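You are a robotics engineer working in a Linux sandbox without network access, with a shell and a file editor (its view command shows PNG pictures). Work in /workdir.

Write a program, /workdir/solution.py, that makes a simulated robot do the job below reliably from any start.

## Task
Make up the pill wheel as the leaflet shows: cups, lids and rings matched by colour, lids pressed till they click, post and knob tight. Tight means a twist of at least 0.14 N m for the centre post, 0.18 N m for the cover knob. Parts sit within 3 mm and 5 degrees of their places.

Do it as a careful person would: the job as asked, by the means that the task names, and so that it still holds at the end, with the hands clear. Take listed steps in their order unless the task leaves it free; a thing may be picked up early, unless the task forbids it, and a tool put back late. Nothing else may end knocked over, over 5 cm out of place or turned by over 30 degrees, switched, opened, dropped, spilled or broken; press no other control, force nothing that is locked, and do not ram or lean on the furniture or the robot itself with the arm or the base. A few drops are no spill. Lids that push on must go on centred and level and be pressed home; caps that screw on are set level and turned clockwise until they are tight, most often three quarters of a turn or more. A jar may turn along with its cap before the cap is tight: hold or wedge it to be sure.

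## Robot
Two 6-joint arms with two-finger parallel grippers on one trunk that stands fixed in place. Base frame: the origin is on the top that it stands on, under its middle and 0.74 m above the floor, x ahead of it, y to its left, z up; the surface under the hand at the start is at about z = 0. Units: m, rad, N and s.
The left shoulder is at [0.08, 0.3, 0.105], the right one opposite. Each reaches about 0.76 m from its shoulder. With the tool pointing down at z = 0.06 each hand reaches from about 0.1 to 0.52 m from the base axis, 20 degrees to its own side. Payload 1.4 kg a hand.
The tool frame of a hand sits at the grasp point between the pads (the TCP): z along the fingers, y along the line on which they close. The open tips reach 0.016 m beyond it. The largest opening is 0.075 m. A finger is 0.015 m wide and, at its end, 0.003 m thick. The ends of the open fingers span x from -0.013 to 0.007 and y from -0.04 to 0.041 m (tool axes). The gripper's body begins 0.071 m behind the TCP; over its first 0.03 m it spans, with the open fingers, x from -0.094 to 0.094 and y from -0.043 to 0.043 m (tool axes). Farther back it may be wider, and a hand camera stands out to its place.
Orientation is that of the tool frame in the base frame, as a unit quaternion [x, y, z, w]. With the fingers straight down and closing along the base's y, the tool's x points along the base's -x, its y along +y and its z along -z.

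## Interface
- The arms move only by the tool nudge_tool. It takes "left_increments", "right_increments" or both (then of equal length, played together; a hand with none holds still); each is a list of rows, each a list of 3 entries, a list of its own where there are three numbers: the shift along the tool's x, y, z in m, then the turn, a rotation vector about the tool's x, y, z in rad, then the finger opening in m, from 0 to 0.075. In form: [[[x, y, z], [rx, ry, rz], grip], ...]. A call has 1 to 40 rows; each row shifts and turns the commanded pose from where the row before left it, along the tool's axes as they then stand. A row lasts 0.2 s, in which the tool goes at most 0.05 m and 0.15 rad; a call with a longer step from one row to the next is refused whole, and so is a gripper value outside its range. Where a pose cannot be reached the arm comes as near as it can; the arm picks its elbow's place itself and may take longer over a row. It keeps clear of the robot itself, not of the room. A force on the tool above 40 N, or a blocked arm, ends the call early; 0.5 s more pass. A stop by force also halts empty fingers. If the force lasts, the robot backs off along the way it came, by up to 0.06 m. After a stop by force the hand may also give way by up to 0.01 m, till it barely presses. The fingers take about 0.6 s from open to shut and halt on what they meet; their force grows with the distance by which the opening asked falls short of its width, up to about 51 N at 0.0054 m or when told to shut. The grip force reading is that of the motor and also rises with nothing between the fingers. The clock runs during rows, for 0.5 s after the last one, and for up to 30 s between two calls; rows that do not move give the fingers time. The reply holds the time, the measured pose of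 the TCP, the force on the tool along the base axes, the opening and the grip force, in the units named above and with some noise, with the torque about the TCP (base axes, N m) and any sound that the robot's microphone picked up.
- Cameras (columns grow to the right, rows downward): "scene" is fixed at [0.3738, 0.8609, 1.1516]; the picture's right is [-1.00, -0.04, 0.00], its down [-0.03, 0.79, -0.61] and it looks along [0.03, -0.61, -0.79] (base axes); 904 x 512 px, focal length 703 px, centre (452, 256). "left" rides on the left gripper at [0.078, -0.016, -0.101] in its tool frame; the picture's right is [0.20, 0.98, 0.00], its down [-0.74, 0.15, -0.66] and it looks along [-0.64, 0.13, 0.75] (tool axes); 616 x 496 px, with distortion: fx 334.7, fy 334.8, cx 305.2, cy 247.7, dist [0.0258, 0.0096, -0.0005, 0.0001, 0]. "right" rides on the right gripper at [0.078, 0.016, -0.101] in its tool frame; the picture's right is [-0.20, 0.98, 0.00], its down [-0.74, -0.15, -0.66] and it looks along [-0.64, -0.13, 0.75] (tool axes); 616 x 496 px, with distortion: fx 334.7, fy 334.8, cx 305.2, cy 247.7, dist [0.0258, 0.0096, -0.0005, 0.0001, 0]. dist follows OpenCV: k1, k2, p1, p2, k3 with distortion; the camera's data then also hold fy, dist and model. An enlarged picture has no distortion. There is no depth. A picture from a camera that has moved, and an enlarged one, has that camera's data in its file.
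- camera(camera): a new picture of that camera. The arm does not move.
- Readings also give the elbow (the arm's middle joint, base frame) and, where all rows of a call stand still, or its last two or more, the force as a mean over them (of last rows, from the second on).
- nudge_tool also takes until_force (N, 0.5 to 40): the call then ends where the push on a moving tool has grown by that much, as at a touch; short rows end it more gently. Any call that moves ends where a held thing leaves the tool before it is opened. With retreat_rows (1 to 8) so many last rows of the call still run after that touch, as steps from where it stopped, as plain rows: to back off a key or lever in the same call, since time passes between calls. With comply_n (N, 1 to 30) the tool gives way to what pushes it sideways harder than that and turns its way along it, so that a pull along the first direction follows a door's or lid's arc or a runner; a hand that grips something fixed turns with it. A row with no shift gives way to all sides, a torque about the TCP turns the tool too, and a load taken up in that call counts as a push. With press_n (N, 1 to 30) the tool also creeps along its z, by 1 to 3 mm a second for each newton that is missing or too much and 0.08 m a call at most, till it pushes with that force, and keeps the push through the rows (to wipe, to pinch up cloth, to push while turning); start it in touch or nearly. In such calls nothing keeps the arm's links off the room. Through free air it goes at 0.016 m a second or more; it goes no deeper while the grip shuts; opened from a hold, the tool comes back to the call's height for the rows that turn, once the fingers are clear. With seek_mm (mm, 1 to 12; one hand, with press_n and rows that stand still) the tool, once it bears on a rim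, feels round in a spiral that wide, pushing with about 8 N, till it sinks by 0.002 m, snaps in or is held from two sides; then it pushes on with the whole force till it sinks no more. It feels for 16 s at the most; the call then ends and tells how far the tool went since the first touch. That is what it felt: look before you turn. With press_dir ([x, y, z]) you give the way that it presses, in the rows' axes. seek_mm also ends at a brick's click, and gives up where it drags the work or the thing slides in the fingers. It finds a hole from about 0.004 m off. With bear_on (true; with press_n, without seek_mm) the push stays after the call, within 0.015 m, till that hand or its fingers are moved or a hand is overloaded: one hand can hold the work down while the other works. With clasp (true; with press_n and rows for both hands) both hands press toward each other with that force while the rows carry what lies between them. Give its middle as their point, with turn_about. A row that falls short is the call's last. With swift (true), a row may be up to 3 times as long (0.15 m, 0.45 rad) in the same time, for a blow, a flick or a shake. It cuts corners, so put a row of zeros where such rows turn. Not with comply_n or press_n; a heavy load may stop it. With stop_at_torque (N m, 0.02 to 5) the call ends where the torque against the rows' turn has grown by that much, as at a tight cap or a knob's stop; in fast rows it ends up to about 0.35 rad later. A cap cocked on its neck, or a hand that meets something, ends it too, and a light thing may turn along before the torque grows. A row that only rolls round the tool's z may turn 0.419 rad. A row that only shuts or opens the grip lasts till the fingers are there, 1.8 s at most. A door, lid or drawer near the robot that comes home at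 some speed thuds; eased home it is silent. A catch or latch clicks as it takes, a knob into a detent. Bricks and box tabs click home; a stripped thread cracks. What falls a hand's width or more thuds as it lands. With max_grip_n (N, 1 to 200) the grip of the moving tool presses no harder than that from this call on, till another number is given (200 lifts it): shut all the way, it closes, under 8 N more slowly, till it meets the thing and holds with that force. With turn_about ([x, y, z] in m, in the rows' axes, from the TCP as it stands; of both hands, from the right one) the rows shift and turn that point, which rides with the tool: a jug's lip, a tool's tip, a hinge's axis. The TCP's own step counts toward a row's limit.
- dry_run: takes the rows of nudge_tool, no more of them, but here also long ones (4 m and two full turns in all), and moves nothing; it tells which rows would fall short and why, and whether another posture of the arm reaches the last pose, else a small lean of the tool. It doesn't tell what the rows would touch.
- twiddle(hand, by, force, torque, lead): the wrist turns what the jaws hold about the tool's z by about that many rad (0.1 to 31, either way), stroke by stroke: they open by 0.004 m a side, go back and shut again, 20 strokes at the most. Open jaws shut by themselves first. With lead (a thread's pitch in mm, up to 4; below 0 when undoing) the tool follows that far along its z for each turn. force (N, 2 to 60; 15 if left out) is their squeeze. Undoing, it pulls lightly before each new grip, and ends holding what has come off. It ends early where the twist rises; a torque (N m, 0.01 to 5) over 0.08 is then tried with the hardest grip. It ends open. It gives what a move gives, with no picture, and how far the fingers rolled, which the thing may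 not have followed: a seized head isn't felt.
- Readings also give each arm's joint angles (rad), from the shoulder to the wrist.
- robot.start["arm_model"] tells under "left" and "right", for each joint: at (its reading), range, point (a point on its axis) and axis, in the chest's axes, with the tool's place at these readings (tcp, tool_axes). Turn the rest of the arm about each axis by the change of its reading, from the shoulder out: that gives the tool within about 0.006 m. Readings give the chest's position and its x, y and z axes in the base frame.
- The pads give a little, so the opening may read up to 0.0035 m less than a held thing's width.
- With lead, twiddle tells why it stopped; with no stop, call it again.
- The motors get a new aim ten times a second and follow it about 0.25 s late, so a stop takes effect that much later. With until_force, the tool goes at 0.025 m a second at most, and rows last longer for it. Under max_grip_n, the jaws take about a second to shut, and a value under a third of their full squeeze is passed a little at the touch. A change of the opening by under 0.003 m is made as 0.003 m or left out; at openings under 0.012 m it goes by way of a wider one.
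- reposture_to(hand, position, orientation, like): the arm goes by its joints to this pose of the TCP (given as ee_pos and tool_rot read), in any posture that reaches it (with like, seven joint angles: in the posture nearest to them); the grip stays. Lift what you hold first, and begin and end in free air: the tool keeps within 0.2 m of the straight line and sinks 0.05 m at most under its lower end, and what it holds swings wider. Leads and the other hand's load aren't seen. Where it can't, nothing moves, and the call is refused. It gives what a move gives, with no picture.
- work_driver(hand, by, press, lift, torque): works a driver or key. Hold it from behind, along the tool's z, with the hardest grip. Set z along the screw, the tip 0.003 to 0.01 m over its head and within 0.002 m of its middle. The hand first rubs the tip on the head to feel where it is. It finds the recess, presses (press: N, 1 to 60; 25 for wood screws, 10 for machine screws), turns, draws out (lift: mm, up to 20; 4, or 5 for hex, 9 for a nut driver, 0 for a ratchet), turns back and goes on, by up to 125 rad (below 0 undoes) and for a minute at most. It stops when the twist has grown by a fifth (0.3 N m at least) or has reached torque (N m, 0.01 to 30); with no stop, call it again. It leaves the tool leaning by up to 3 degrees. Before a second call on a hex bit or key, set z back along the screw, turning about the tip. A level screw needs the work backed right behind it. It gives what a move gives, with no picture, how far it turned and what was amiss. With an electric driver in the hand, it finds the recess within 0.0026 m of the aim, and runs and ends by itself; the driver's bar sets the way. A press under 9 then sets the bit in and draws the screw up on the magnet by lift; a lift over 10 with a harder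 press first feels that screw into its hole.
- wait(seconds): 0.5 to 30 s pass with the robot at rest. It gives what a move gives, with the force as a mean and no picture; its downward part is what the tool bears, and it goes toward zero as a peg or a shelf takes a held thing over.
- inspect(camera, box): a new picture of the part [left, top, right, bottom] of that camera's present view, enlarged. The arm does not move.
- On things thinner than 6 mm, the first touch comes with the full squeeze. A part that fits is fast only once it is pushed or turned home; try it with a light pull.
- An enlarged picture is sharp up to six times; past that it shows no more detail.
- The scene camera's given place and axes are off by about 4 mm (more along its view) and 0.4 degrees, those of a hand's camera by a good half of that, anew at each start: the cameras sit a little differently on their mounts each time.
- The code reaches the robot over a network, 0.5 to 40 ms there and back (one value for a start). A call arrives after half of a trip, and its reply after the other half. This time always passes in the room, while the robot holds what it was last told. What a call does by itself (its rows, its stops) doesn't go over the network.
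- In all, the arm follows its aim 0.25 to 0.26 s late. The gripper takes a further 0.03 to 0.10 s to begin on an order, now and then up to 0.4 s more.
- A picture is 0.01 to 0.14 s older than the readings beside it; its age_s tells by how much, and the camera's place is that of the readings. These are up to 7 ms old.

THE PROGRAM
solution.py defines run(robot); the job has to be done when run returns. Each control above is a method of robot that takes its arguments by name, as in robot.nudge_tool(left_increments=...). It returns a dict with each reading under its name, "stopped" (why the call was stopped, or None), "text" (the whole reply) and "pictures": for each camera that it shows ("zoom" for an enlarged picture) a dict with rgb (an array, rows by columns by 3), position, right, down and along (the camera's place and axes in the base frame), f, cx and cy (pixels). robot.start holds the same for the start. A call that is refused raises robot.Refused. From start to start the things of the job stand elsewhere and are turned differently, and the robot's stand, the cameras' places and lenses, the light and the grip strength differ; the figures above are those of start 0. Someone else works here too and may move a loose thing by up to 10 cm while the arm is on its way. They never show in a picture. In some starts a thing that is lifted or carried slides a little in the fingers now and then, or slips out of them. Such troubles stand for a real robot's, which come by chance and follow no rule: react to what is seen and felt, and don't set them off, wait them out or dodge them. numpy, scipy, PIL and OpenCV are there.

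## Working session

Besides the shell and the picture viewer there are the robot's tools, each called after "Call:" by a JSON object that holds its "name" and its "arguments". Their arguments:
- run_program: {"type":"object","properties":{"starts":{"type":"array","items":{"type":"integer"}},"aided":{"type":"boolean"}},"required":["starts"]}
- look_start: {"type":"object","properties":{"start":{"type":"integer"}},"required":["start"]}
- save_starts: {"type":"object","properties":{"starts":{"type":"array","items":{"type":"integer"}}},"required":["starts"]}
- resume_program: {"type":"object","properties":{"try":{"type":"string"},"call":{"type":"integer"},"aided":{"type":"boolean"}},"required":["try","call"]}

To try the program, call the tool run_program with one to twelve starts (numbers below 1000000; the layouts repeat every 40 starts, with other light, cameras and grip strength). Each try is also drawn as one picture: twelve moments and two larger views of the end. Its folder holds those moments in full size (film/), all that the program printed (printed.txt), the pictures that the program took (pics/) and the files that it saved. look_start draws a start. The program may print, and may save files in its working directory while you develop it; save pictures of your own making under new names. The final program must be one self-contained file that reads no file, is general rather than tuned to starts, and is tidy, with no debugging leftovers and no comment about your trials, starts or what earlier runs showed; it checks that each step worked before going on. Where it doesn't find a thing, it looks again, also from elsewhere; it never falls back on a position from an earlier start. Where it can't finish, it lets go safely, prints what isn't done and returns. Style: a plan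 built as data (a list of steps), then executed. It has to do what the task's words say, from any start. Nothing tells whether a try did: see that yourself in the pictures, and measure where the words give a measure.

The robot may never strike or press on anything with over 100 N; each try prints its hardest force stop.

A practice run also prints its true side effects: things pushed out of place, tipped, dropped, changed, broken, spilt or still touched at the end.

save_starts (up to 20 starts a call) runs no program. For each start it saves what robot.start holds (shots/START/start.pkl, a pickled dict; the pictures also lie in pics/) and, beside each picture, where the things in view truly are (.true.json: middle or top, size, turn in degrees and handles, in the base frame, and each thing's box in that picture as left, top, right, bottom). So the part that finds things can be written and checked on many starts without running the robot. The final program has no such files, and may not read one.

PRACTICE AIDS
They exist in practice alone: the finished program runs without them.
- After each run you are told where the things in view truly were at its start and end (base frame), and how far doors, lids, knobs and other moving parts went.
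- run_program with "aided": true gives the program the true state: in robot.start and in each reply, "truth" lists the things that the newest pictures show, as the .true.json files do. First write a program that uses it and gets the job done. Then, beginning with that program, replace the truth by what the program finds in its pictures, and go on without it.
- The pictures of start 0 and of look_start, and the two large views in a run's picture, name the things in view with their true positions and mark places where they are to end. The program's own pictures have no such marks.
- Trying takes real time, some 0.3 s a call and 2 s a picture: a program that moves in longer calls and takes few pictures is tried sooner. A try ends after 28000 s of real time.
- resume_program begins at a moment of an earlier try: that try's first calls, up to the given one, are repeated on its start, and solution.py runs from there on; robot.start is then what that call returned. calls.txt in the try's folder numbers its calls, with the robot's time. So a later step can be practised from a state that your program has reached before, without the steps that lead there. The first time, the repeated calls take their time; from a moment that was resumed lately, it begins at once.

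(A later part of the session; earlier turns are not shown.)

```bash
cd /workdir && cat src/a_head.py src/b_view.py
```

```text
"""Makes up the pill wheel: post, cups, lids, cover and knob, in the leaflet's order.

The left hand assembles with its fingers upright. Things beyond that reach are
first fetched to a free spot, by the right hand or by the leaning left hand.
Every grasp and every fit is lined up and checked with the hand's own camera.
"""
import itertools
from dataclasses import dataclass
from functools import cached_property, lru_cache

import cv2
import numpy as np
from scipy.optimize import least_squares
from scipy.spatial import ConvexHull
from scipy.spatial.transform import Rotation

# The kit. Outlines are solids of revolution: (radius, height) of each rim, in metres.
COLOURS = ("red", "orange", "yellow", "green", "blue", "purple", "pink")  # clockwise
DECK = 0.014
RING_CIRCLE = 0.058
DISC = ((0.1, 0.0), (0.1, 0.0125), (0.0985, DECK))
RING = ((0.021, DECK), (0.021, DECK + 0.009))
STUD_TOP = 0.025
POST_BODY, POST_TOP = 0.042, 0.068
COVER_RADIUS, COVER_ROOF, BORE_RADIUS = 0.085, 0.042, 0.0037
SEAT_HEIGHTS = {"post": DECK, "cup": DECK, "lid": DECK + 0.022, "cover": DECK + 0.002, "knob": DECK + 0.059}
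SHAPES = {
    "cup": ((0.015, 0.0), (0.01735, 0.002), (0.0174, 0.0215), (0.015, 0.028)),
    "lid": ((0.0178, 0.0), (0.0176, 0.0103), (0.0167, 0.0113)),
    "knob": ((0.0143, 0.0), (0.0147, 0.014), (0.012, 0.018)),
    "post": ((0.0126, 0.0), (0.0124, POST_BODY)),
    "cover": ((0.0169, 0.04), (0.0169, 0.0558), (0.016, 0.057)),  # its hub
}
COLOURLESS = {  # told by their edges alone, those of bore and stud included
    "post": ((0.0, 0.0), *SHAPES["post"], (0.0027, POST_BODY), (0.0027, POST_TOP), (0.0, POST_TOP)),
    "cover": (*SHAPES["cover"], (BORE_RADIUS, 0.057)),
}
HUES = {  # first hue, last hue, least and greatest saturation
    "red": (-6, 16, 0.52, 1.0), "orange": (16, 34, 0.62, 1.0), "yellow": (37, 62, 0.6, 1.0),
    "green": (85, 148, 0.25, 1.0), "teal": (150, 192, 0.25, 1.0), "blue": (198, 245, 0.22, 1.0),
    "purple": (250, 308, 0.22, 1.0), "pink": (312, 367, 0.13, 0.56),
}
HUES_IN_SHEEN = {"red": (4, 14, 0.36, 1.0), "orange": (17, 29.5, 0.48, 1.0), "yellow": (43, 66, 0.42, 1.0)}
WHITE_TINT, GRIPPER_TINT = (1.04, 1.0, 0.93), (1.09, 1.0, 0.85)

UP = np.array([0.0, 0.0, 1.0])
FINGERS_DOWN = np.diag([-1.0, 1.0, -1.0])


class Trouble(Exception):
    """A step did not come out as it should."""


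def turn(vector):
    return cv2.Rodrigues(np.asarray(vector, float))[0]


def turn_vector(matrix):
    return Rotation.from_matrix(matrix).as_rotvec()


def heading(angle):
    return np.array([np.cos(angle), np.sin(angle), 0.0])


def bearing(vector):
    return np.arctan2(vector[1], vector[0])


def wrap(angle):
    return (angle + np.pi) % (2 * np.pi) - np.pi


def span(a, b):
    """Distance between two places, seen from above."""
    return float(np.hypot(a[0] - b[0], a[1] - b[1]))


@dataclass
class Pose:
    R: np.ndarray
    p: np.ndarray

    def __matmul__(self, other):
        if isinstance(other, Pose):
            return Pose(self.R @ other.R, self.R @ other.p + self.p)
        return np.asarray(other, float) @ self.R.T + self.p

    def inverse(self):
        return Pose(self.R.T, -self.R.T @ self.p)

    def shifted(self, by):
        return Pose(self.R, self.p + by)

    @property
    def tilt(self):
        return float(np.arccos(np.clip(self.R[2, 2], -1, 1)))


def standing(place, yaw=0.0):
    return Pose(turn(UP * yaw), np.array(place, float))


def facing(yaw, pitch=0.0):
    """Tool axes with a level closing line, the fingers leaning toward yaw by pitch."""
    return turn(UP * yaw) @ turn([0, -pitch, 0]) @ FINGERS_DOWN


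def ring_place(colour):
    return RING_CIRCLE * heading(-2 * np.pi * COLOURS.index(colour) / len(COLOURS))


# ---------------------------------------------------------------- pictures

class View:
    """A picture without distortion, and the pose of the camera that took it."""

    def __init__(self, picture, gains=(1.0, 1.0, 1.0)):
        self.focal = np.array([picture["f"], picture.get("fy", picture["f"])], float)
        self.centre = np.array([picture["cx"], picture["cy"]], float)
        self.K = np.array([[self.focal[0], 0, self.centre[0]], [0, self.focal[1], self.centre[1]], [0, 0, 1]])
        rgb = np.ascontiguousarray(picture["rgb"])
        if "dist" in picture:
            rgb = cv2.undistort(rgb, self.K, np.array(picture["dist"], float))
        axes = np.array([picture["right"], picture["down"], picture["along"]], float).T
        self.pose = Pose(Rotation.from_matrix(axes).as_matrix(), np.array(picture["position"], float))
        self.size = np.array(rgb.shape[1::-1])
        self.rgb = np.minimum(rgb * np.float32(gains) / 255, 1)
        self.light = self.rgb ** 2.2
        self.tone = cv2.transform(np.log(self.rgb + 0.08), np.array([[1, -1, 0], [0, -1, 1], [0.13, 0.13, 0.13]]))
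        smooth = cv2.GaussianBlur(self.rgb, (0, 0), 0.8)
        self.hue, self.sat, self.val = cv2.split(cv2.cvtColor(smooth, cv2.COLOR_RGB2HSV))
        wood = self.coloured(26, 47, 0.24, 0.6) & (self.val > 0.35)
        enough = wood.mean() > 0.03
        self.wood_val = float(np.percentile(self.val[wood], 60)) if enough else float(np.median(self.val))
        self.wood_sat = float(np.median(self.sat[wood])) if enough else 0.38
        self.masks, self.slants = {}, {}
        self.gripper = self.mask("dark")

    def project(self, points):
        local = (np.asarray(points, float) - self.pose.p) @ self.pose.R
        return local[..., :2] / np.maximum(local[..., 2:], 1e-3) * self.focal + self.centre

    def scale(self, point):
        """Pixels to a metre at that point."""
        return self.focal[0] / max((point - self.pose.p) @ self.pose.R[:, 2], 1e-3)

    def shows(self, point, margin=0.0):
        """Whether the point, with this many metres round it, is inside the picture."""
        pixel, rim = self.project(point), margin * self.scale(point)
        return bool((pixel > rim).all() and (pixel < self.size - rim).all())

    def covered(self, balls):
        """A mask of what these spheres hide."""
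        hidden = np.zeros(self.val.shape, np.float32)
        for *middle, radius in balls:
            if radius * self.scale(middle) < 0.4 * self.focal[0]:
                cv2.circle(hidden, self.project(middle).clip(-5000, 5000).astype(int).tolist(), int(radius * self.scale(middle)), 1, -1)
        return hidden

    def coloured(self, first, last, least, most):
        return ((self.hue - first) % 360 < last - first) & (self.sat > least) & (self.sat <= most)

    def mask(self, paint):
        """How well each pixel agrees with a paint, from 0 to 1."""
        if paint not in self.masks:
            value = self.val / self.wood_val
            if paint in HUES:
                found = self.coloured(*HUES[paint]) & (value > 0.14)
                if paint in HUES_IN_SHEEN:
                    found |= self.coloured(*HUES_IN_SHEEN[paint]) & (value > 0.95)
            elif paint.startswith("pale"):
                first, last = HUES[paint.split()[1]][:2]
                found = self.coloured(first - 8, last + 8, 0.08, 1.0)
            elif paint == "grey":
                found = np.clip((0.85 - self.sat / self.wood_sat) / 0.3, 0, 1) * (value > 0.3) * (value < 1.0)
            elif paint == "clear":
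                found = np.clip((0.85 - self.sat / self.wood_sat) / 0.3, 0, 1) * (value > 0.45)
            elif paint == "paper":
                found = (self.sat < 0.62 * self.wood_sat) & (value > 0.6)
            else:
                found = (value < 0.48) & (self.sat < 0.4)
            self.masks[paint] = found.astype(np.float32)
        return self.masks[paint]

    def edge_slants(self, blur):
        """The slant of the edge at each pixel, as a vector at twice its angle; short where the edge is faint."""
        if blur not in self.slants:
            smooth = cv2.GaussianBlur(np.log(self.rgb + 0.08), (0, 0), blur)
            across, down = (cv2.Sobel(smooth, -1, *order) * blur / 8 for order in ((1, 0), (0, 1)))
            slants = np.dstack([(down ** 2 - across ** 2).sum(2), -2 * (across * down).sum(2)])
            self.slants[blur] = slants / ((across ** 2 + down ** 2).sum(2, keepdims=True) + 0.0003)
        return self.slants[blur]


def white_balance(colours, tint):
    """Gains for red, green and blue that give these colours the tint they have in plain light."""
    levels = np.log(colours.reshape(-1, 3) + 0.004)
    cast = np.median(levels - levels[:, 1:2], axis=0) - np.log(tint)
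    return np.exp(-0.8 * (cast - cast.mean()))


class Camera:
    """A camera, freed of its colour cast. That shows on the white points named, or else on the hand's own gripper."""

    def __init__(self, robot, name, whites=None):
        self.robot, self.name = robot, name
        first = View(robot.start["pictures"][name])
        self.given, self.focal, self.centre, self.size = first.pose, first.focal, first.centre, first.size
        if whites is None:
            self.gains = white_balance(first.rgb[-70:-6, self.size[0] // 3:-self.size[0] // 3], GRIPPER_TINT)
        else:
            colours = [colour for colour in sample(first.rgb, first.project(whites)) if 0.45 < colour.max() < 0.98]
            self.gains = white_balance(np.array(colours + [WHITE_TINT] * 10), WHITE_TINT)

    def view(self, pose, at=None, radius=0.04):
        """A new picture; enlarged round a point, if one is named, as seen from the camera's pose."""
        if at is None:
            return View(self.robot.camera(camera=self.name)["pictures"][self.name], self.gains)
        local = pose.inverse() @ at
        depth = max(local[2], 0.03)
        half = self.size * np.clip(radius * self.focal[0] * np.linalg.norm(local) / depth ** 2 / self.size[1], 1 / 12, 0.5)
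        middle = np.clip(local[:2] / depth * self.focal + self.centre, half, self.size - half)
        box = np.concatenate([middle - half, middle + half]).round().tolist()
        return View(self.robot.inspect(camera=self.name, box=box)["pictures"]["zoom"], self.gains)

    def look(self, at=None, radius=0.04):
        return self.view(self.given, at, radius)


def sample(image, pixels):
    grid = np.asarray(pixels, np.float32)
    rows = grid.reshape(-1, grid.shape[-2], 2)
    return cv2.remap(image, rows, None, cv2.INTER_LINEAR).reshape(grid.shape[:-1] + image.shape[2:])


def rims(shape, place=(0.0, 0.0, 0.0), count=60):
    angles = np.linspace(0, 2 * np.pi, count, endpoint=False)
    circle = np.stack([np.cos(angles), np.sin(angles), 0 * angles], 1)
    return np.concatenate([circle * radius + UP * height for radius, height in shape]) + place


def silhouette(view, pose, points):
    pixels = view.project(pose @ points).astype(np.float32)
    order = cv2.convexHull(pixels, returnPoints=False)[:, 0]
    return points[order], pixels[order]


def outline(view, pose, points, count=64):
    """Evenly spaced points on a convex solid's outline, their pixels and outward normals."""
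    corners, pixels = silhouette(view, pose, points)
    sides = np.roll(pixels, -1, 0) - pixels
    lengths = np.linalg.norm(sides, axis=1) + 1e-9
    ends = np.cumsum(lengths)
    along = (np.arange(count) + 0.5) * ends[-1] / count
    side = np.searchsorted(ends, along)
    part = (1 - (ends[side] - along) / lengths[side])[:, None]
    spots = corners[side] * (1 - part) + np.roll(corners, -1, 0)[side] * part
    seen = view.project(pose @ spots)
    normals = sides[side][:, ::-1] * [1, -1] / lengths[side][:, None]
    normals *= np.sign(((seen - pixels.mean(0)) * normals).sum(1))[:, None]
    return spots, seen, normals


def paint_tone(view, paint, pixels):
    """The colour that a paint has within this outline, or None if it isn't there."""
    left, top = np.clip(pixels.min(0), 0, view.size).astype(int)
    right, bottom = np.clip(pixels.max(0) + 1, 0, view.size).astype(int)
    inside = np.zeros((bottom - top, right - left), np.uint8)
    if inside.size:
        cv2.fillConvexPoly(inside, (pixels - [left, top]).astype(np.int32), 1)
    tones = view.tone[top:bottom, left:right][inside * view.mask(paint)[top:bottom, left:right] > 0.5]
    return np.median(tones, axis=0) if len(tones) > 10 else None


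def edge_offsets(view, paint, pixels, normals, reach):
    """How far along each normal the paint ends; nan where it doesn't, or where a finger hides it."""
    tone = paint_tone(view, paint, pixels)
    if tone is None:
        return np.full(len(pixels), np.nan)
    steps = np.arange(-reach - 5, reach + 5.1, 0.5)
    line = pixels[:, None] + normals[:, None] * steps[:, None]
    unlike = np.square(sample(view.tone, line) - tone).sum(2)
    total = np.cumsum(1 - np.minimum(unlike / max(np.percentile(unlike[:, -4:].mean(1), 45), 0.01), 1), 1)
    fall = (2 * total[:, 7:-7] - total[:, :-14] - total[:, 14:]) / 7
    near = 1 - 0.4 * (steps[7:-7] / (reach + 2)) ** 2
    best = np.argmax(fall * near, 1)
    rough = steps[7:-7][best] + 0.25
    change = np.square(np.diff(sample(view.light, line), axis=1)).sum(2) + 1e-12
    middles = steps[:-1] + 0.25
    for width in (2.0, 1.5):
        weight = change * np.exp(-0.5 * ((middles - rough[:, None]) / width) ** 2)
        rough = (weight * middles).sum(1) / weight.sum(1)
    beyond = pixels + normals * (rough[:, None] + 4)
    good = ((beyond > 6) & (beyond < view.size - 6)).all(1) & (fall[np.arange(len(best)), best] > 0.2)
    return np.where(good & (sample(view.gripper, beyond) < 0.5), rough, np.nan)


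def fit(view, solids, guess, slack, sway, hidden_by=()):
    """Pulls the outlines of painted solids onto the picture's edges.

    slack (m) and sway (rad) say how far off the guess may be; hidden_by lists pixel
    polygons where no edge is to be taken. Returns the pose and the share of the
    outline in view that lies on an edge.
    """
    middle = np.mean([points.mean(0) for _, points in solids], 0)
    pose, share = guess, 0.0
    widest = max(3.0, min(40.0, np.max(slack) * view.scale(guess @ middle)))
    looseness = np.concatenate([np.broadcast_to(slack, 3), np.broadcast_to(sway, 3)])
    for reach in (widest, 0.6 * widest + 1, 0.25 * widest + 2, 3.0, 2.5):
        shapes = [(paint, silhouette(view, pose, points)[1]) for paint, points in solids]
        found, in_picture, in_all = [], 0, 0
        for index, (paint, points) in enumerate(solids):
            spots, pixels, normals = outline(view, pose, points)
            covers = [s for i, (p, s) in enumerate(shapes) if p == paint and i != index] + list(hidden_by)
            free = np.array([all(cv2.pointPolygonTest(c, tuple(map(float, u)), True) < -3 for c in covers) for u in pixels])
            offsets = edge_offsets(view, paint, pixels, normals, reach)
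            good = free & np.isfinite(offsets)
            in_picture += np.sum(free & ((pixels > 8) & (pixels < view.size - 8)).all(1) & (sample(view.gripper, pixels + 4 * normals) < 0.5))
            in_all += np.sum(free)
            found.append((spots[good], (pixels + normals * offsets[:, None])[good], normals[good]))
        spots, edges, normals = (np.concatenate(column) for column in zip(*found))
        if len(spots) < 12:
            return guess, 0.0
        for _ in range(4):
            world, pivot = pose @ spots, pose @ middle
            miss = ((view.project(world) - edges) * normals).sum(1)
            pull = np.stack([((view.project(world + 1e-5 * axis) - edges) * normals).sum(1) - miss for axis in np.eye(3)], 1) / 1e-5
            slopes = np.hstack([pull, np.cross(world - pivot, pull)])
            weights = 1 / (1 + (miss / (0.3 * reach)) ** 2) / max(4.0, 0.1 * reach ** 2)
            moved = np.concatenate([pivot - guess @ middle, turn_vector(pose.R @ guess.R.T)])
            normal = slopes.T @ (slopes * weights[:, None]) + np.diag(looseness ** -2.0)
            step = -np.linalg.solve(normal, slopes.T @ (weights * miss) + moved * looseness ** -2.0)
            R = turn(step[3:]) @ pose.R
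            pose = Pose(R, pivot + step[:3] - R @ middle)
        share = np.sum(np.abs(miss) < 1.0 + 0.00025 * view.scale(pivot)) / max(in_picture, 0.75 * in_all / len(solids) ** 0.5)
    return pose, share


def match(view, paint, points, guess, slack):
    """Slides a solid's silhouette over the picture; returns the pose where it agrees best, and how well."""
    middle = guess @ points.mean(0)
    at = view.project(middle)
    shape = silhouette(view, guess, points)[1] - at
    shrink = min(1.0, 14 / np.abs(shape).max())
    body = np.zeros((45, 45), np.uint8)
    cv2.fillConvexPoly(body, np.round(shape * shrink + 22).astype(np.int32), 1)
    band = cv2.dilate(body, np.ones((9, 9), np.uint8)) - body
    kernel = (body / body.sum() - 0.7 * band / band.sum()).astype(np.float32)
    small = cv2.resize(view.mask(paint), None, fx=shrink, fy=shrink, interpolation=cv2.INTER_AREA)
    score = cv2.filter2D(small, -1, kernel, borderType=cv2.BORDER_CONSTANT)
    pixels = (np.stack(np.indices(score.shape)[::-1], -1) + 0.5) / shrink - 0.5
    score[np.linalg.norm(pixels - at, axis=2) > slack * view.scale(middle) + 1 / shrink] = -1
    best = np.unravel_index(np.argmax(score), score.shape)
    shift = view.pose.R[:, :2] @ (pixels[best] - at) / view.scale(middle)
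    ray = (middle + shift - view.pose.p) / np.linalg.norm(middle + shift - view.pose.p)
    return guess.shifted(shift + ray * np.clip(shift[2] / max(-ray[2], 0.1), -slack, slack)), float(score[best])


def visible_edges(view, pose, profile):
    """Points on the edges of those faces of a turned part that look toward the camera, and the way that each edge runs."""
    eye = pose.inverse() @ view.pose.p
    flank, circles, sides = np.cross(UP, heading(bearing(eye))), [], []
    for face in zip(profile, profile[1:]):
        (lower, bottom), (upper, top) = face
        for radius, height in face:
            out = rims(((1.0, 0.0),), count=int(245 * radius ** 0.5))
            circle = out * radius + UP * height
            circles.append(circle[((eye - circle) * (out * (top - bottom) + UP * (lower - upper))).sum(1) > 0])
        sides += [side * upper * flank + UP * height for side in (-1, 1) for height in np.arange(bottom + 0.002, top, 0.002)]
    circles = np.unique(np.vstack(circles), axis=0)
    return pose @ np.vstack([circles, sides]), np.vstack([np.cross(UP, circles), [0.01 * UP] * len(sides)]) @ pose.R.T


def match_edges(view, profile, guess, slack, sway):
    """Shifts and turns a part till its edges lie on the picture's, whatever their colour; returns the pose and how well."""
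    def best_shift(pose, reach, step, depths):
        aside = np.arange(-reach, reach + step / 2, step)
        grid = np.array(list(itertools.product(aside, aside, depths)))
        shifts = grid[np.hypot(grid[:, 0], grid[:, 1]) < reach + step / 2] @ [*view.pose.R.T[:2], sight_line(pose)]
        points, ways = visible_edges(view, pose, profile)
        slant = 2 * bearing((view.project(points + 0.01 * ways) - view.project(points)).T)
        slants = view.edge_slants(round(max(1.2, 0.45 * step * view.scale(guess @ middle)), 1))
        scores = (sample(slants, view.project(points + shifts[:, None])) * np.c_[np.cos(slant), np.sin(slant)]).sum(2).mean(1)
        return pose.shifted(shifts[np.argmax(scores)]), float(scores.max())

    def best_turn(pose, part, *search):
        sides = (-1, 0, 1) if np.max(sway) > 0.01 else (0,)
        turned = [Pose(turn(np.full(3, side * part) * sway), pose @ middle) @ pose.shifted(-(pose @ middle)) for side in sides]
        return max((best_shift(option, *search) for option in turned), key=lambda pair: pair[1])

    def sight_line(pose):
        return (pose @ middle - view.pose.p) / np.linalg.norm(pose @ middle - view.pose.p)

    middle = UP * np.mean(profile, 0)[1]
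    found = [best_turn(guess, 0.55, slack, 0.001, [depth]) for depth in np.linspace(-slack, slack, 7)]
    for part, step, kept in ((0.3, 0.0005, 3), (0.16, 0.0003, 1), (0.08, 0.0001, 1)):
        found = [best_turn(pose, part, 4 * step, step, np.linspace(-12, 12, 5) * step) for pose, _ in found]
        found = sorted(found, key=lambda pair: -pair[1])[:kept]
    return found[0]
```

```bash
cd /workdir && cat src/c_arm.py src/d_table.py
```

```text
# ---------------------------------------------------------------- arms

UPPER_ARM, FOREARM, WRIST_LINK = 0.264, 0.2522, 0.074
SHOULDER_OUT, SHOULDER_UP, ELBOW_BEND = 0.02, 0.105, 0.2404
CRANK = np.array([0.044, 0.0, 0.1664])  # from the grasp point to the wrist
STOP_WEIGHTS = np.array([1, 1, 0.4, 1, 1, 1])  # a nearly straight elbow has little reach left to give
WIDE_OPEN = 0.075
STILL = [0.0, 0.0, 0.0]
# What an arm's readings may be off by: joint zeros, place and slant of its foot, droop of the wrist, camera mount.
ERROR_SPREAD = np.array([0.02] * 3 + [0.05] * 3 + [0.015] * 3 + [0.008] * 2 + [0.02] * 2 + [0.004] * 3)


def linkage(root, joints):
    """Shoulder, elbow, forearm's end and wrist, and the pose of the tool."""
    swing, lift, elbow, nod, lean, roll = joints
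    out = heading(swing)
    pitch = np.pi - ELBOW_BEND - lift - elbow - nod
    links = [root + SHOULDER_OUT * out + SHOULDER_UP * UP]
    for length, slope in ((UPPER_ARM, lift), (FOREARM, lift + elbow), (WRIST_LINK, np.pi - pitch)):
        links.append(links[-1] + length * (np.sin(slope) * out + np.cos(slope) * UP))
    axes = wrist_axes(swing, pitch, lean, roll)
    return np.array(links), Pose(axes @ FINGERS_DOWN, links[-1] - axes @ CRANK)


def wrist_axes(swing, pitch, lean, roll):
    return turn(UP * swing) @ turn([0, -pitch, 0]) @ turn([lean, 0, 0]) @ turn(UP * roll)


def to_polar(root, pose):
    """Swing and radius of the wrist, height of the grasp point, and the hand's pitch, lean and roll."""
    axes = pose.R @ FINGERS_DOWN
    wrist = pose.p + axes @ CRANK - root
    local = turn(-UP * bearing(wrist)) @ axes
    return np.array([bearing(wrist), np.hypot(wrist[0], wrist[1]), pose.p[2], np.arctan2(-local[0, 2], local[2, 2]),
                     -np.arcsin(np.clip(local[1, 2], -1, 1)), np.arctan2(local[1, 0], local[1, 1])])


def from_polar(root, polar):
    swing, radius, height, pitch, lean, roll = polar
    axes = wrist_axes(swing, pitch, lean, roll)
    place = root + radius * heading(swing) - axes @ CRANK
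    return Pose(axes @ FINGERS_DOWN, np.array([place[0], place[1], height]))


def joints_for(root, pose):
    swing, radius, height, pitch, lean, roll = to_polar(root, pose)
    out = radius - WRIST_LINK * np.sin(pitch) - SHOULDER_OUT
    up = height + (pose.R @ FINGERS_DOWN @ CRANK)[2] + WRIST_LINK * np.cos(pitch) - SHOULDER_UP
    stretch = (out ** 2 + up ** 2 - UPPER_ARM ** 2 - FOREARM ** 2) / (2 * UPPER_ARM * FOREARM)
    elbow = np.arccos(np.clip(stretch, -1, 1))
    lift = np.arctan2(out, up) - np.arctan2(FOREARM * np.sin(elbow), UPPER_ARM + FOREARM * np.cos(elbow))
    return np.array([swing, lift, elbow, np.pi - ELBOW_BEND - pitch - lift - elbow, lean, roll])


def joint_errors(joints, errors):
    pitch = np.pi - ELBOW_BEND - joints[1:4].sum()
    return errors[:6] + [0, 0, 0, errors[11] * np.sin(pitch), errors[12] * np.sin(joints[4]), 0]


class Arm:
    """One arm. Its poses are true ones; what the motors read is corrected by the calibration."""

    def __init__(self, robot, side):
        self.robot, self.side = robot, side
        self.sign = 1 if side == "left" else -1
        self.root = np.array([0.06, 0.3 * self.sign, 0.0])
        back, inward = 2.58, 3.02
        self.lowest = np.array([-inward if self.sign > 0 else -back, -1.53, 0.1, -1.53, -1.53, -2.05])
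        self.highest = np.array([back if self.sign > 0 else inward, 2.05, 2.8, 1.53, 1.53, 2.05])
        self.errors = np.zeros(len(ERROR_SPREAD))
        self.calibrated = False
        self.gap = WIDE_OPEN
        self.load = self.hold = None  # the thing in the hand, and its pose in the tool's axes
        self.hold_as_seen = None
        self.clicked = False
        self.note(robot.start)
        self.camera = Camera(robot, side)
        self.mount = self.reading.inverse() @ self.camera.given
        self.mount_shift = np.zeros(3)

    def note(self, reply):
        self.reply = reply
        self.reading = Pose(Rotation.from_quat(reply[self.side + "_tool_rot"]).as_matrix(),
                            np.array(reply[self.side + "_ee_pos"], float))
        self.opening = reply[self.side + "_opening"]

    def foot(self, errors):
        slant = turn([errors[9], errors[10], 0])
        return Pose(slant, self.root - slant @ self.root + errors[6:9])

    def true_pose(self, reading, errors):
        joints = joints_for(self.root, reading)
        return self.foot(errors) @ linkage(self.root, joints + joint_errors(joints, errors))[1]

    def lens(self, errors):
        """The camera's pose in the tool's axes."""
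        return Pose(turn(errors[13:16]) @ self.mount.R, self.mount.p + self.mount_shift)

    @property
    def pose(self):
        return self.true_pose(self.reading, self.errors)

    def joints(self, pose):
        """What the joints have to read for the tool to be there."""
        true = joints_for(self.root, self.foot(self.errors).inverse() @ pose)
        return true - joint_errors(true - joint_errors(true, self.errors), self.errors)

    def reserve(self, pose):
        """How far the nearest joint stays from its stop, in rad; negative beyond reach."""
        read = self.joints(pose)
        both = np.array([read, read + joint_errors(read, self.errors)])
        return float(min(((both - self.lowest) * STOP_WEIGHTS).min(), (self.highest - both).min()))

    def aim(self, pose):
        """The reading that brings the tool there, or as near as the joints allow."""
        return linkage(self.root, np.clip(self.joints(pose), self.lowest + 0.01, self.highest - 0.01))[1]

    def nearest(self, pose, reserve=0.07):
        """The pose, leaned out and drawn in just enough to be within reach."""
        out = heading(bearing(pose.p - self.root))
        for lean in np.arange(0.0, 0.7, 0.025):
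            eased = Pose(turn(np.cross(out, UP) * lean) @ pose.R, pose.p - 0.05 * lean * out)
            if self.reserve(eased) > reserve:
                return eased
        return self.true_pose(self.aim(pose), self.errors)

    def rows(self, path):
        rows, last = [], self.reading
        for pose in path:
            aim = self.aim(pose)
            for between in line(last, aim, 0.045, 0.14):
                step = last.inverse() @ between
                rows.append([step.p.tolist(), turn_vector(step.R).tolist(), self.gap])
                last = between
        return rows

    def keeps_clear(self, path):
        """Asks the robot whether the arm could follow the path without meeting the robot itself."""
        aims = [self.reading] + [self.aim(pose) for pose in path[::-1][::len(path) // 40 + 1][::-1]]
        steps = [a.inverse() @ b for a, b in zip(aims, aims[1:])]
        rows = [[step.p.tolist(), turn_vector(step.R).tolist(), self.gap] for step in steps]
        return not rows or "would meet" not in self.robot.dry_run(**{self.side + "_increments": rows})["text"]

    def play(self, rows, **options):
        """Runs the rows; tells whether they ended at the torque that the options name."""
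        for first in range(0, len(rows), 40):
            self.note(self.robot.nudge_tool(**{self.side + "_increments": rows[first:first + 40]}, **options))
            self.clicked |= any(sound in self.reply["text"] for sound in ("snap", "click"))
            if self.reply["stopped"]:
                if "stop_at_torque" in options and "torque" in self.reply["stopped"]:
                    return True
                raise Trouble(f"the {self.side} arm {self.reply['stopped']}")
            if "out of reach" in self.reply["text"]:
                break
        return False

    def pause(self, count=1):
        return [[STILL, STILL, self.gap]] * count

    def follow(self, path, **options):
        return self.play(self.rows(path) + self.pause(), **options)

    def move(self, goal, pace=0.02, **options):
        return self.follow(line(self.pose, goal, pace, 0.12), **options)

    def settle(self, goal, within=0.001, tries=4):
        """Nudges the trailing joints on until the tool is at the goal, by half steps once it has overshot."""
        before, part = np.zeros(3), 1.0
        for _ in range(tries):
            miss, swivel = goal.p - self.pose.p, turn_vector(goal.R @ self.pose.R.T)
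            if np.linalg.norm(miss * [1, 1, 0.6]) < within and np.linalg.norm(swivel) < 20 * within:
                return
            if miss @ before < -0.6 * before @ before:
                part = 0.6
            before = miss
            self.move(Pose(turn(part * swivel) @ self.pose.R, self.pose.p + part * miss))

    def press(self, force, depth=0.012):
        """Creeps straight down, by about that depth at most, until it pushes with that force."""
        self.play(self.pause(3 + int(depth / 0.0024)), press_n=force, press_dir=(self.pose.R.T @ -UP).tolist())

    def rise(self, height):
        goal = self.nearest(above(self.pose, height), 0.035)
        self.move(goal)
        self.settle(goal, 0.005, tries=2)

    def jaws(self, gap, **options):
        self.gap = float(np.clip(gap, 0, WIDE_OPEN))
        self.play(self.pause(3), **options)

    def grips(self, thing):
        return -0.006 < self.opening - thing.width < 0.002

    def look(self, at=None, radius=0.04):
        view = self.camera.view(self.pose @ self.lens(self.errors), at, radius)
        self.reading = view.pose @ self.mount.inverse()
        view.pose = self.pose @ self.lens(self.errors)
        view.gripper = view.gripper * view.covered(arm_balls(self, self.pose, self.opening)[0] + [0, 0, 0, 0.005])
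        return view


def above(pose, height):
    """Up from a pose of the tool; a leaning hand also draws back a little."""
    return pose.shifted(height * (UP - 0.35 * pose.R[:, 2] * [1, 1, 0]))


def line(start, end, pace, twist):
    """Poses in even steps after start, up to end."""
    shift, swivel = end.p - start.p, turn_vector(end.R @ start.R.T)
    count = int(max(np.linalg.norm(shift) / pace, np.linalg.norm(swivel) / twist)) + 1
    return [Pose(turn(swivel * k / count) @ start.R, start.p + shift * k / count) for k in range(1, count + 1)]


# ---------------------------------------------------------------- the table and the room on it

BULK = {  # radius, bottom and top of the cylinders that enclose each kind of thing
    "cup": ((0.0175, 0.0, 0.028),), "lid": ((0.018, 0.0, 0.011),), "knob": ((0.015, 0.0, 0.018),),
    "post": ((0.013, 0.0, POST_BODY), (0.003, POST_BODY, POST_TOP)),
    "cover": ((COVER_RADIUS, 0.0, COVER_ROOF), (0.017, COVER_ROOF, 0.057)),
}
PAGE_WIDTH, PAGE_HEIGHT, PAGE_LEAN = 0.42, 0.297, 0.49
WALL_BEHIND_PAGE = 0.22
LEDGE_HEIGHT, LEDGE_DEPTH = 0.37, 0.035  # on the wall
TUCKED = 0.21  # from an arm's foot to its wrist
FIXTURES = np.array([[0, 0, 0.05, 0.04], [0, 0, 0.04, 0.1]]  # x, y, radius, top: the mast's foot and the arms' feet
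                    + [[0.06, y, 0.045, 0.15] for y in (-0.3, 0.3)]
                    + [[0.06 + x, y + side, 0.024, 0.012] for y in (-0.3, 0.3) for x in (-0.016, 0.016)
                       for side in (-0.08, -0.05, 0.05, 0.08)])
MAST = np.array([[-0.35 * rise, 0, 0.08 + rise, 0.025] for rise in np.arange(0.02, 0.45, 0.025)])


@dataclass(eq=False)
class Thing:
    """A loose part. Its pose has the origin in the middle of its underside, and z along its axis."""
    kind: str
    paint: str
    pose: Pose = None
    fitted: bool = False
    tried: tuple = ()  # arms and tool axes with which taking it has failed

    def __str__(self):
        return f"{self.paint} {self.kind}" if self.kind in ("cup", "lid") else self.kind

    @cached_property
    def points(self):
        return rims(SHAPES[self.kind])

    @property
    def middle(self):
        return self.pose @ self.points.mean(0)

    @property
    def upright(self):
        return self.pose.tilt < 0.4

    @property
    def radius(self):
        return BULK[self.kind][0][0]

    @property
    def least_share(self):
        """How much of its outline has to be seen. The grey post stands out little."""
        return 0.35 if self.kind == "post" else 0.5

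    @property
    def width(self):
        """Where the fingers take it."""
        return 2 * max(radius for radius, _ in SHAPES[self.kind])

    def pillars(self, pose):
        if pose.tilt < 0.4:
            return [[*pose.p[:2], radius, pose.p[2] + top] for radius, _, top in BULK[self.kind]]
        discs = [(pose @ (UP * height), radius) for radius, bottom, top in BULK[self.kind]
                 for height in np.linspace(bottom, top, 4)]
        return [[*middle[:2], radius, middle[2] + radius] for middle, radius in discs]

    @cached_property
    def shell(self):
        """Points that stand for the thing while it is carried."""
        circles = [(radius, height) for radius, bottom, top in BULK[self.kind] for height in (bottom, top)]
        circles += [(radius, 0.0) for radius in np.arange(0.01, self.radius - 0.01, 0.02)]
        return rims(circles, count=32 if self.kind == "cover" else 8)


@lru_cache(maxsize=64)
def hand_balls(gap, sign):
    """Spheres that fill the fingers, the gripper and its camera: x, y, z in the tool's axes, and radius."""
    balls = []
    for z in (0.0145, 0.008, 0.0, -0.01, -0.022, -0.036, -0.052):
        radius = np.interp(z, (-0.06, -0.04, -0.02, 0.0, 0.016), (0.013, 0.011, 0.0065, 0.003, 0.0015))
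        first, last = 0.007 - radius, z - 0.021 + 1.4 * radius
        for x in np.linspace(first, last, int((first - last) / max(1.3 * radius, 0.005)) + 2):
            balls += [[x, side * (gap / 2 + radius), z, radius] for side in (-1, 1)]
    balls += [[x, side * (gap / 2 + y), -0.06, 0.011] for x in (-0.087, -0.068, -0.003) for y in (0.008, 0.022) for side in (-1, 1)]
    balls += [[x, y, -0.085, 0.02] for x in (-0.076, -0.044, -0.012) for y in (-0.025, 0.0, 0.025)]
    balls += [[-0.044, 0, z, 0.033] for z in (-0.11, -0.14)]
    balls += [[0.03, -0.006 * sign, -0.12, 0.01], [0.055, -0.011 * sign, -0.115, 0.01], [0.084, -0.017 * sign, -0.109, 0.0185]]
    return np.array(balls)


def arm_balls(arm, pose, gap):
    """Spheres for the hand, for wrist and forearm, and for the upper arm."""
    hand = hand_balls(round(gap, 3), arm.sign)
    joints = joints_for(arm.root, pose)
    shoulder, elbow, cuff, wrist = linkage(arm.root, joints)[0]
    ahead = np.cross(wrist - cuff, np.cross(heading(joints[0]), UP)) / -WRIST_LINK
    fore = [wrist, wrist + 0.055 * ahead] + [cuff + (elbow - cuff) * part for part in np.linspace(0, 1, 6)]
    upper = [shoulder + (elbow - shoulder) * part for part in np.linspace(0, 1, 7)]
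    return (np.column_stack([pose @ hand[:, :3], hand[:, 3]]),
            np.column_stack([fore, np.full(len(fore), 0.038)]), np.column_stack([upper, np.full(len(upper), 0.033)]))


def gap_to_pillars(balls, pillars):
    if not len(pillars):
        return 1.0
    aside = np.linalg.norm(balls[:, None, :2] - pillars[:, :2], axis=2) - pillars[:, 2]
    above = balls[:, None, 2] - pillars[:, 3]
    distance = np.hypot(np.maximum(aside, 0), np.maximum(above, 0)) + np.minimum(np.maximum(aside, above), 0)
    return float((distance - balls[:, 3:]).min())


def gap_to_balls(balls, others):
    return float((np.linalg.norm(balls[:, None, :3] - others[:, :3], axis=2) - balls[:, 3:] - others[:, 3]).min())


class Table:
    """What is known to stand on the table."""

    def __init__(self, robot):
        self.robot = robot
        self.left, self.right = self.arms = Arm(robot, "left"), Arm(robot, "right")
        links = [linkage(arm.root, joints_for(arm.root, arm.reading))[0] for arm in self.arms]
        self.scene = Camera(robot, "scene", np.vstack([np.linspace(*ends[k:k + 2], 60)[18:42] for ends in links for k in (0, 1)]))
        self.wheel = None  # its x points to the red ring
        self.leaflet = None  # origin in the middle of the page's lower edge, x out of the page
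        self.last_seen = np.array([0.35, 0.15, 0.0])  # where a search begins
        self.ground = FIXTURES[:, :2].tolist()  # places known to lie on the table
        self.post, self.cover, self.knob = Thing("post", "grey"), Thing("cover", "clear"), Thing("knob", "teal")
        self.cups = {colour: Thing("cup", colour) for colour in COLOURS}
        self.lids = {colour: Thing("lid", colour) for colour in COLOURS}
        self.things = [self.post, *self.cups.values(), *self.lids.values(), self.cover, self.knob]

    def seat(self, thing):
        """Where the thing belongs, in the wheel's axes."""
        centre = ring_place(thing.paint) if thing.kind in ("cup", "lid") else np.zeros(3)
        return centre + UP * SEAT_HEIGHTS[thing.kind]

    def move_wheel(self, pose):
        for thing in self.things:
            if thing.fitted:
                thing.pose = standing(pose @ self.seat(thing))
        self.wheel = pose

    def lose(self, thing):
        self.last_seen, thing.pose, thing.tried = thing.pose.p, None, ()

    def lose_wheel(self):
        self.last_seen, self.wheel = self.wheel.p, None

    def standing_things(self):
        held = [arm.load for arm in self.arms]
        return [thing for thing in self.things if thing.pose is not None and thing not in held]

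    def on_wheel(self, place):
        return self.wheel is not None and span(place, self.wheel.p) < DISC[0][0]

    def missing(self):
        return [thing for thing in self.things if thing.pose is None]

    def other(self, arm):
        return self.right if arm is self.left else self.left

    @property
    def fixtures(self):
        """The robot's own feet, where the calibration has found them to stand."""
        return FIXTURES + np.append(self.left.errors[6:8], (0, 0))

    def pillars(self, without=None):
        pillars = [pillar for thing in self.standing_things() if thing is not without for pillar in thing.pillars(thing.pose)]
        if self.wheel is not None:
            x, y, z = self.wheel.p
            pillars += [[x, y, 0.1, z + DECK], [x, y, 0.004, z + STUD_TOP]]
            pillars += [[*(self.wheel @ ring_place(colour))[:2], RING[1][0], z + RING[1][1]] for colour in COLOURS]
        return np.array(pillars + self.fixtures.tolist())

    def gap_to_leaflet(self, balls):
        if self.leaflet is None:
            return 1.0
        x, y, z = (self.leaflet.inverse() @ balls[:, :3]).T
        beyond = np.array([x * np.cos(PAGE_LEAN) + z * np.sin(PAGE_LEAN), np.abs(y) - PAGE_WIDTH / 2,
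                           z - PAGE_HEIGHT * np.cos(PAGE_LEAN)])
        page = np.linalg.norm(np.maximum(beyond, 0), axis=0) + np.minimum(beyond.max(0), 0)
        wall = x + WALL_BEHIND_PAGE - np.clip(z + balls[:, 3] - LEDGE_HEIGHT, 0, LEDGE_DEPTH)
        return float((np.minimum(page, wall) - balls[:, 3]).min())


def berth(table, arm):
    """Where the arm waits: out to its own side, as far as the wall allows."""
    poses = [from_polar(arm.root, [swing * arm.sign, radius, 0.14, 0, 0, 0]) for radius in (0.29, TUCKED) for swing in (1.5, 1.9)]
    return max(poses, key=lambda pose: min(table.gap_to_leaflet(np.vstack(arm_balls(arm, pose, WIDE_OPEN))), 0.06))


class Room:
    """Tells how much room one arm has at a pose, among the things as they stand now.

    The other arm counts as waiting at its berth, with a wide margin, unless the room is for a move right now.
    """

    def __init__(self, table, arm, target=None, target_pose=None, right_now=False, floor=0.0):
        self.table, self.arm, self.floor, other = table, arm, floor, table.other(arm)
        self.pillars = table.pillars(without=target)
        self.aimed_at = np.array(target.pillars(target_pose) if target_pose is not None else [])
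        self.balls = np.vstack([MAST, *arm_balls(other, other.pose if right_now else berth(table, other), other.gap)])
        self.balls[:, 3] += 0.0 if right_now else 0.025

    def at(self, pose, gap, carried=None):
        hand, fore, upper = arm_balls(self.arm, pose, gap)
        if carried is not None:
            hand = np.vstack([hand, np.column_stack([pose @ carried, np.zeros(len(carried))])])
        moving = np.vstack([hand, fore])
        # The table and the thing aimed at are well known, so the hand may come nearer to them.
        known = min((moving[:, 2] - moving[:, 3]).min() - self.floor, gap_to_pillars(moving, self.aimed_at))
        return min(3 * known + 0.006, gap_to_pillars(moving, self.pillars), gap_to_balls(np.vstack([moving, upper]), self.balls),
                   gap_to_balls(np.vstack([hand, fore[:2]]), upper) - 0.025, self.table.gap_to_leaflet(moving))


def routes(table, arm, goal):
    """Paths to the goal, best first: up as far as needed, round the arm's foot, drawn in if need be, and down."""
    room = Room(table, arm, right_now=True)
    carried = None if arm.load is None else arm.hold @ arm.load.shell
    wanted = 0.025 if arm.calibrated else 0.04
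    ends = [(pose.p, room.at(pose, arm.gap, carried) - 0.003) for pose in (arm.pose, goal)]
    start, end = (to_polar(arm.root, pose) for pose in (arm.pose, goal))
    hanging = 0.016 if carried is None else max(pose.p[2] - (pose @ carried)[:, 2].min() for pose in (arm.pose, goal))
    lowest = hanging + (POST_TOP + 0.02 if table.missing() else 0.05)
    tight = []
    detours = itertools.product((0.6, 0.32, 0.24, 0.18), np.arange(lowest, 0.22, 0.02))
    for tucked, height in sorted(detours, key=lambda detour: detour[1] - 0.2 * detour[0]):
        corners = [start.copy() for _ in range(3)] + [end.copy() for _ in range(3)]
        for index in (1, 2, 3, 4):
            corners[index][2] = max(corners[index][2], height)
        for index in (2, 3):
            corners[index][1] = min(corners[index][1], tucked)
        path = []
        for a, b in zip(corners, corners[1:]):
            count = int(np.ceil(np.linalg.norm((b - a) / [0.03 / max(a[1], b[1], 0.25), 0.03, 0.025, 0.11, 0.11, 0.135])))
            path += [arm.nearest(from_polar(arm.root, a + (b - a) * k / count)) for k in range(1, count + 1)]
        spare = min((room.at(pose, arm.gap, carried) - min(wanted, *(had + 0.25 * span(pose.p, place) for place, had in ends))
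                     for pose in path), default=0.0)
        if spare >= 0:
            yield path
        elif spare >= 0.008 - wanted:
            tight.append((spare, path))
    yield from (path for _, path in sorted(tight, key=lambda option: -option[0]))


def passable(table, arm, goal, drop=0.0):
    """Whether the hand gets to the goal, the last stretch straight down, without meeting the robot itself."""
    park(table, table.other(arm))
    leeway = [goal.shifted(0.003 * (heading(angle) - UP)) for angle in np.arange(0, 6, 1.5)]
    paths = routes(table, arm, arm.nearest(above(goal, drop)))
    return any(arm.keeps_clear(path + leeway) for path in itertools.islice(paths, 0, 5, 2))


def travel(table, arm, goal):
    """Takes the hand to the goal, or as near as it reaches, with the other arm out of the way."""
    park(table, table.other(arm))
    go(table, arm, goal)


def go(table, arm, goal):
    goal = arm.nearest(goal)
    for _ in range(4):
        path = next(filter(arm.keeps_clear, routes(table, arm, goal)), None) or next(routes(table, arm, goal), None)
        if path is None:
            raise Trouble(f"the {arm.side} arm has no free way")
        arm.follow(path)
        if np.linalg.norm(arm.pose.p - goal.p) < 0.025 and np.linalg.norm(turn_vector(arm.pose.R @ goal.R.T)) < 0.15:
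            return
    raise Trouble(f"the {arm.side} arm falls short")


def park(table, arm):
    if span(arm.pose.p, berth(table, arm).p) > 0.06:
        go(table, arm, berth(table, arm))
```

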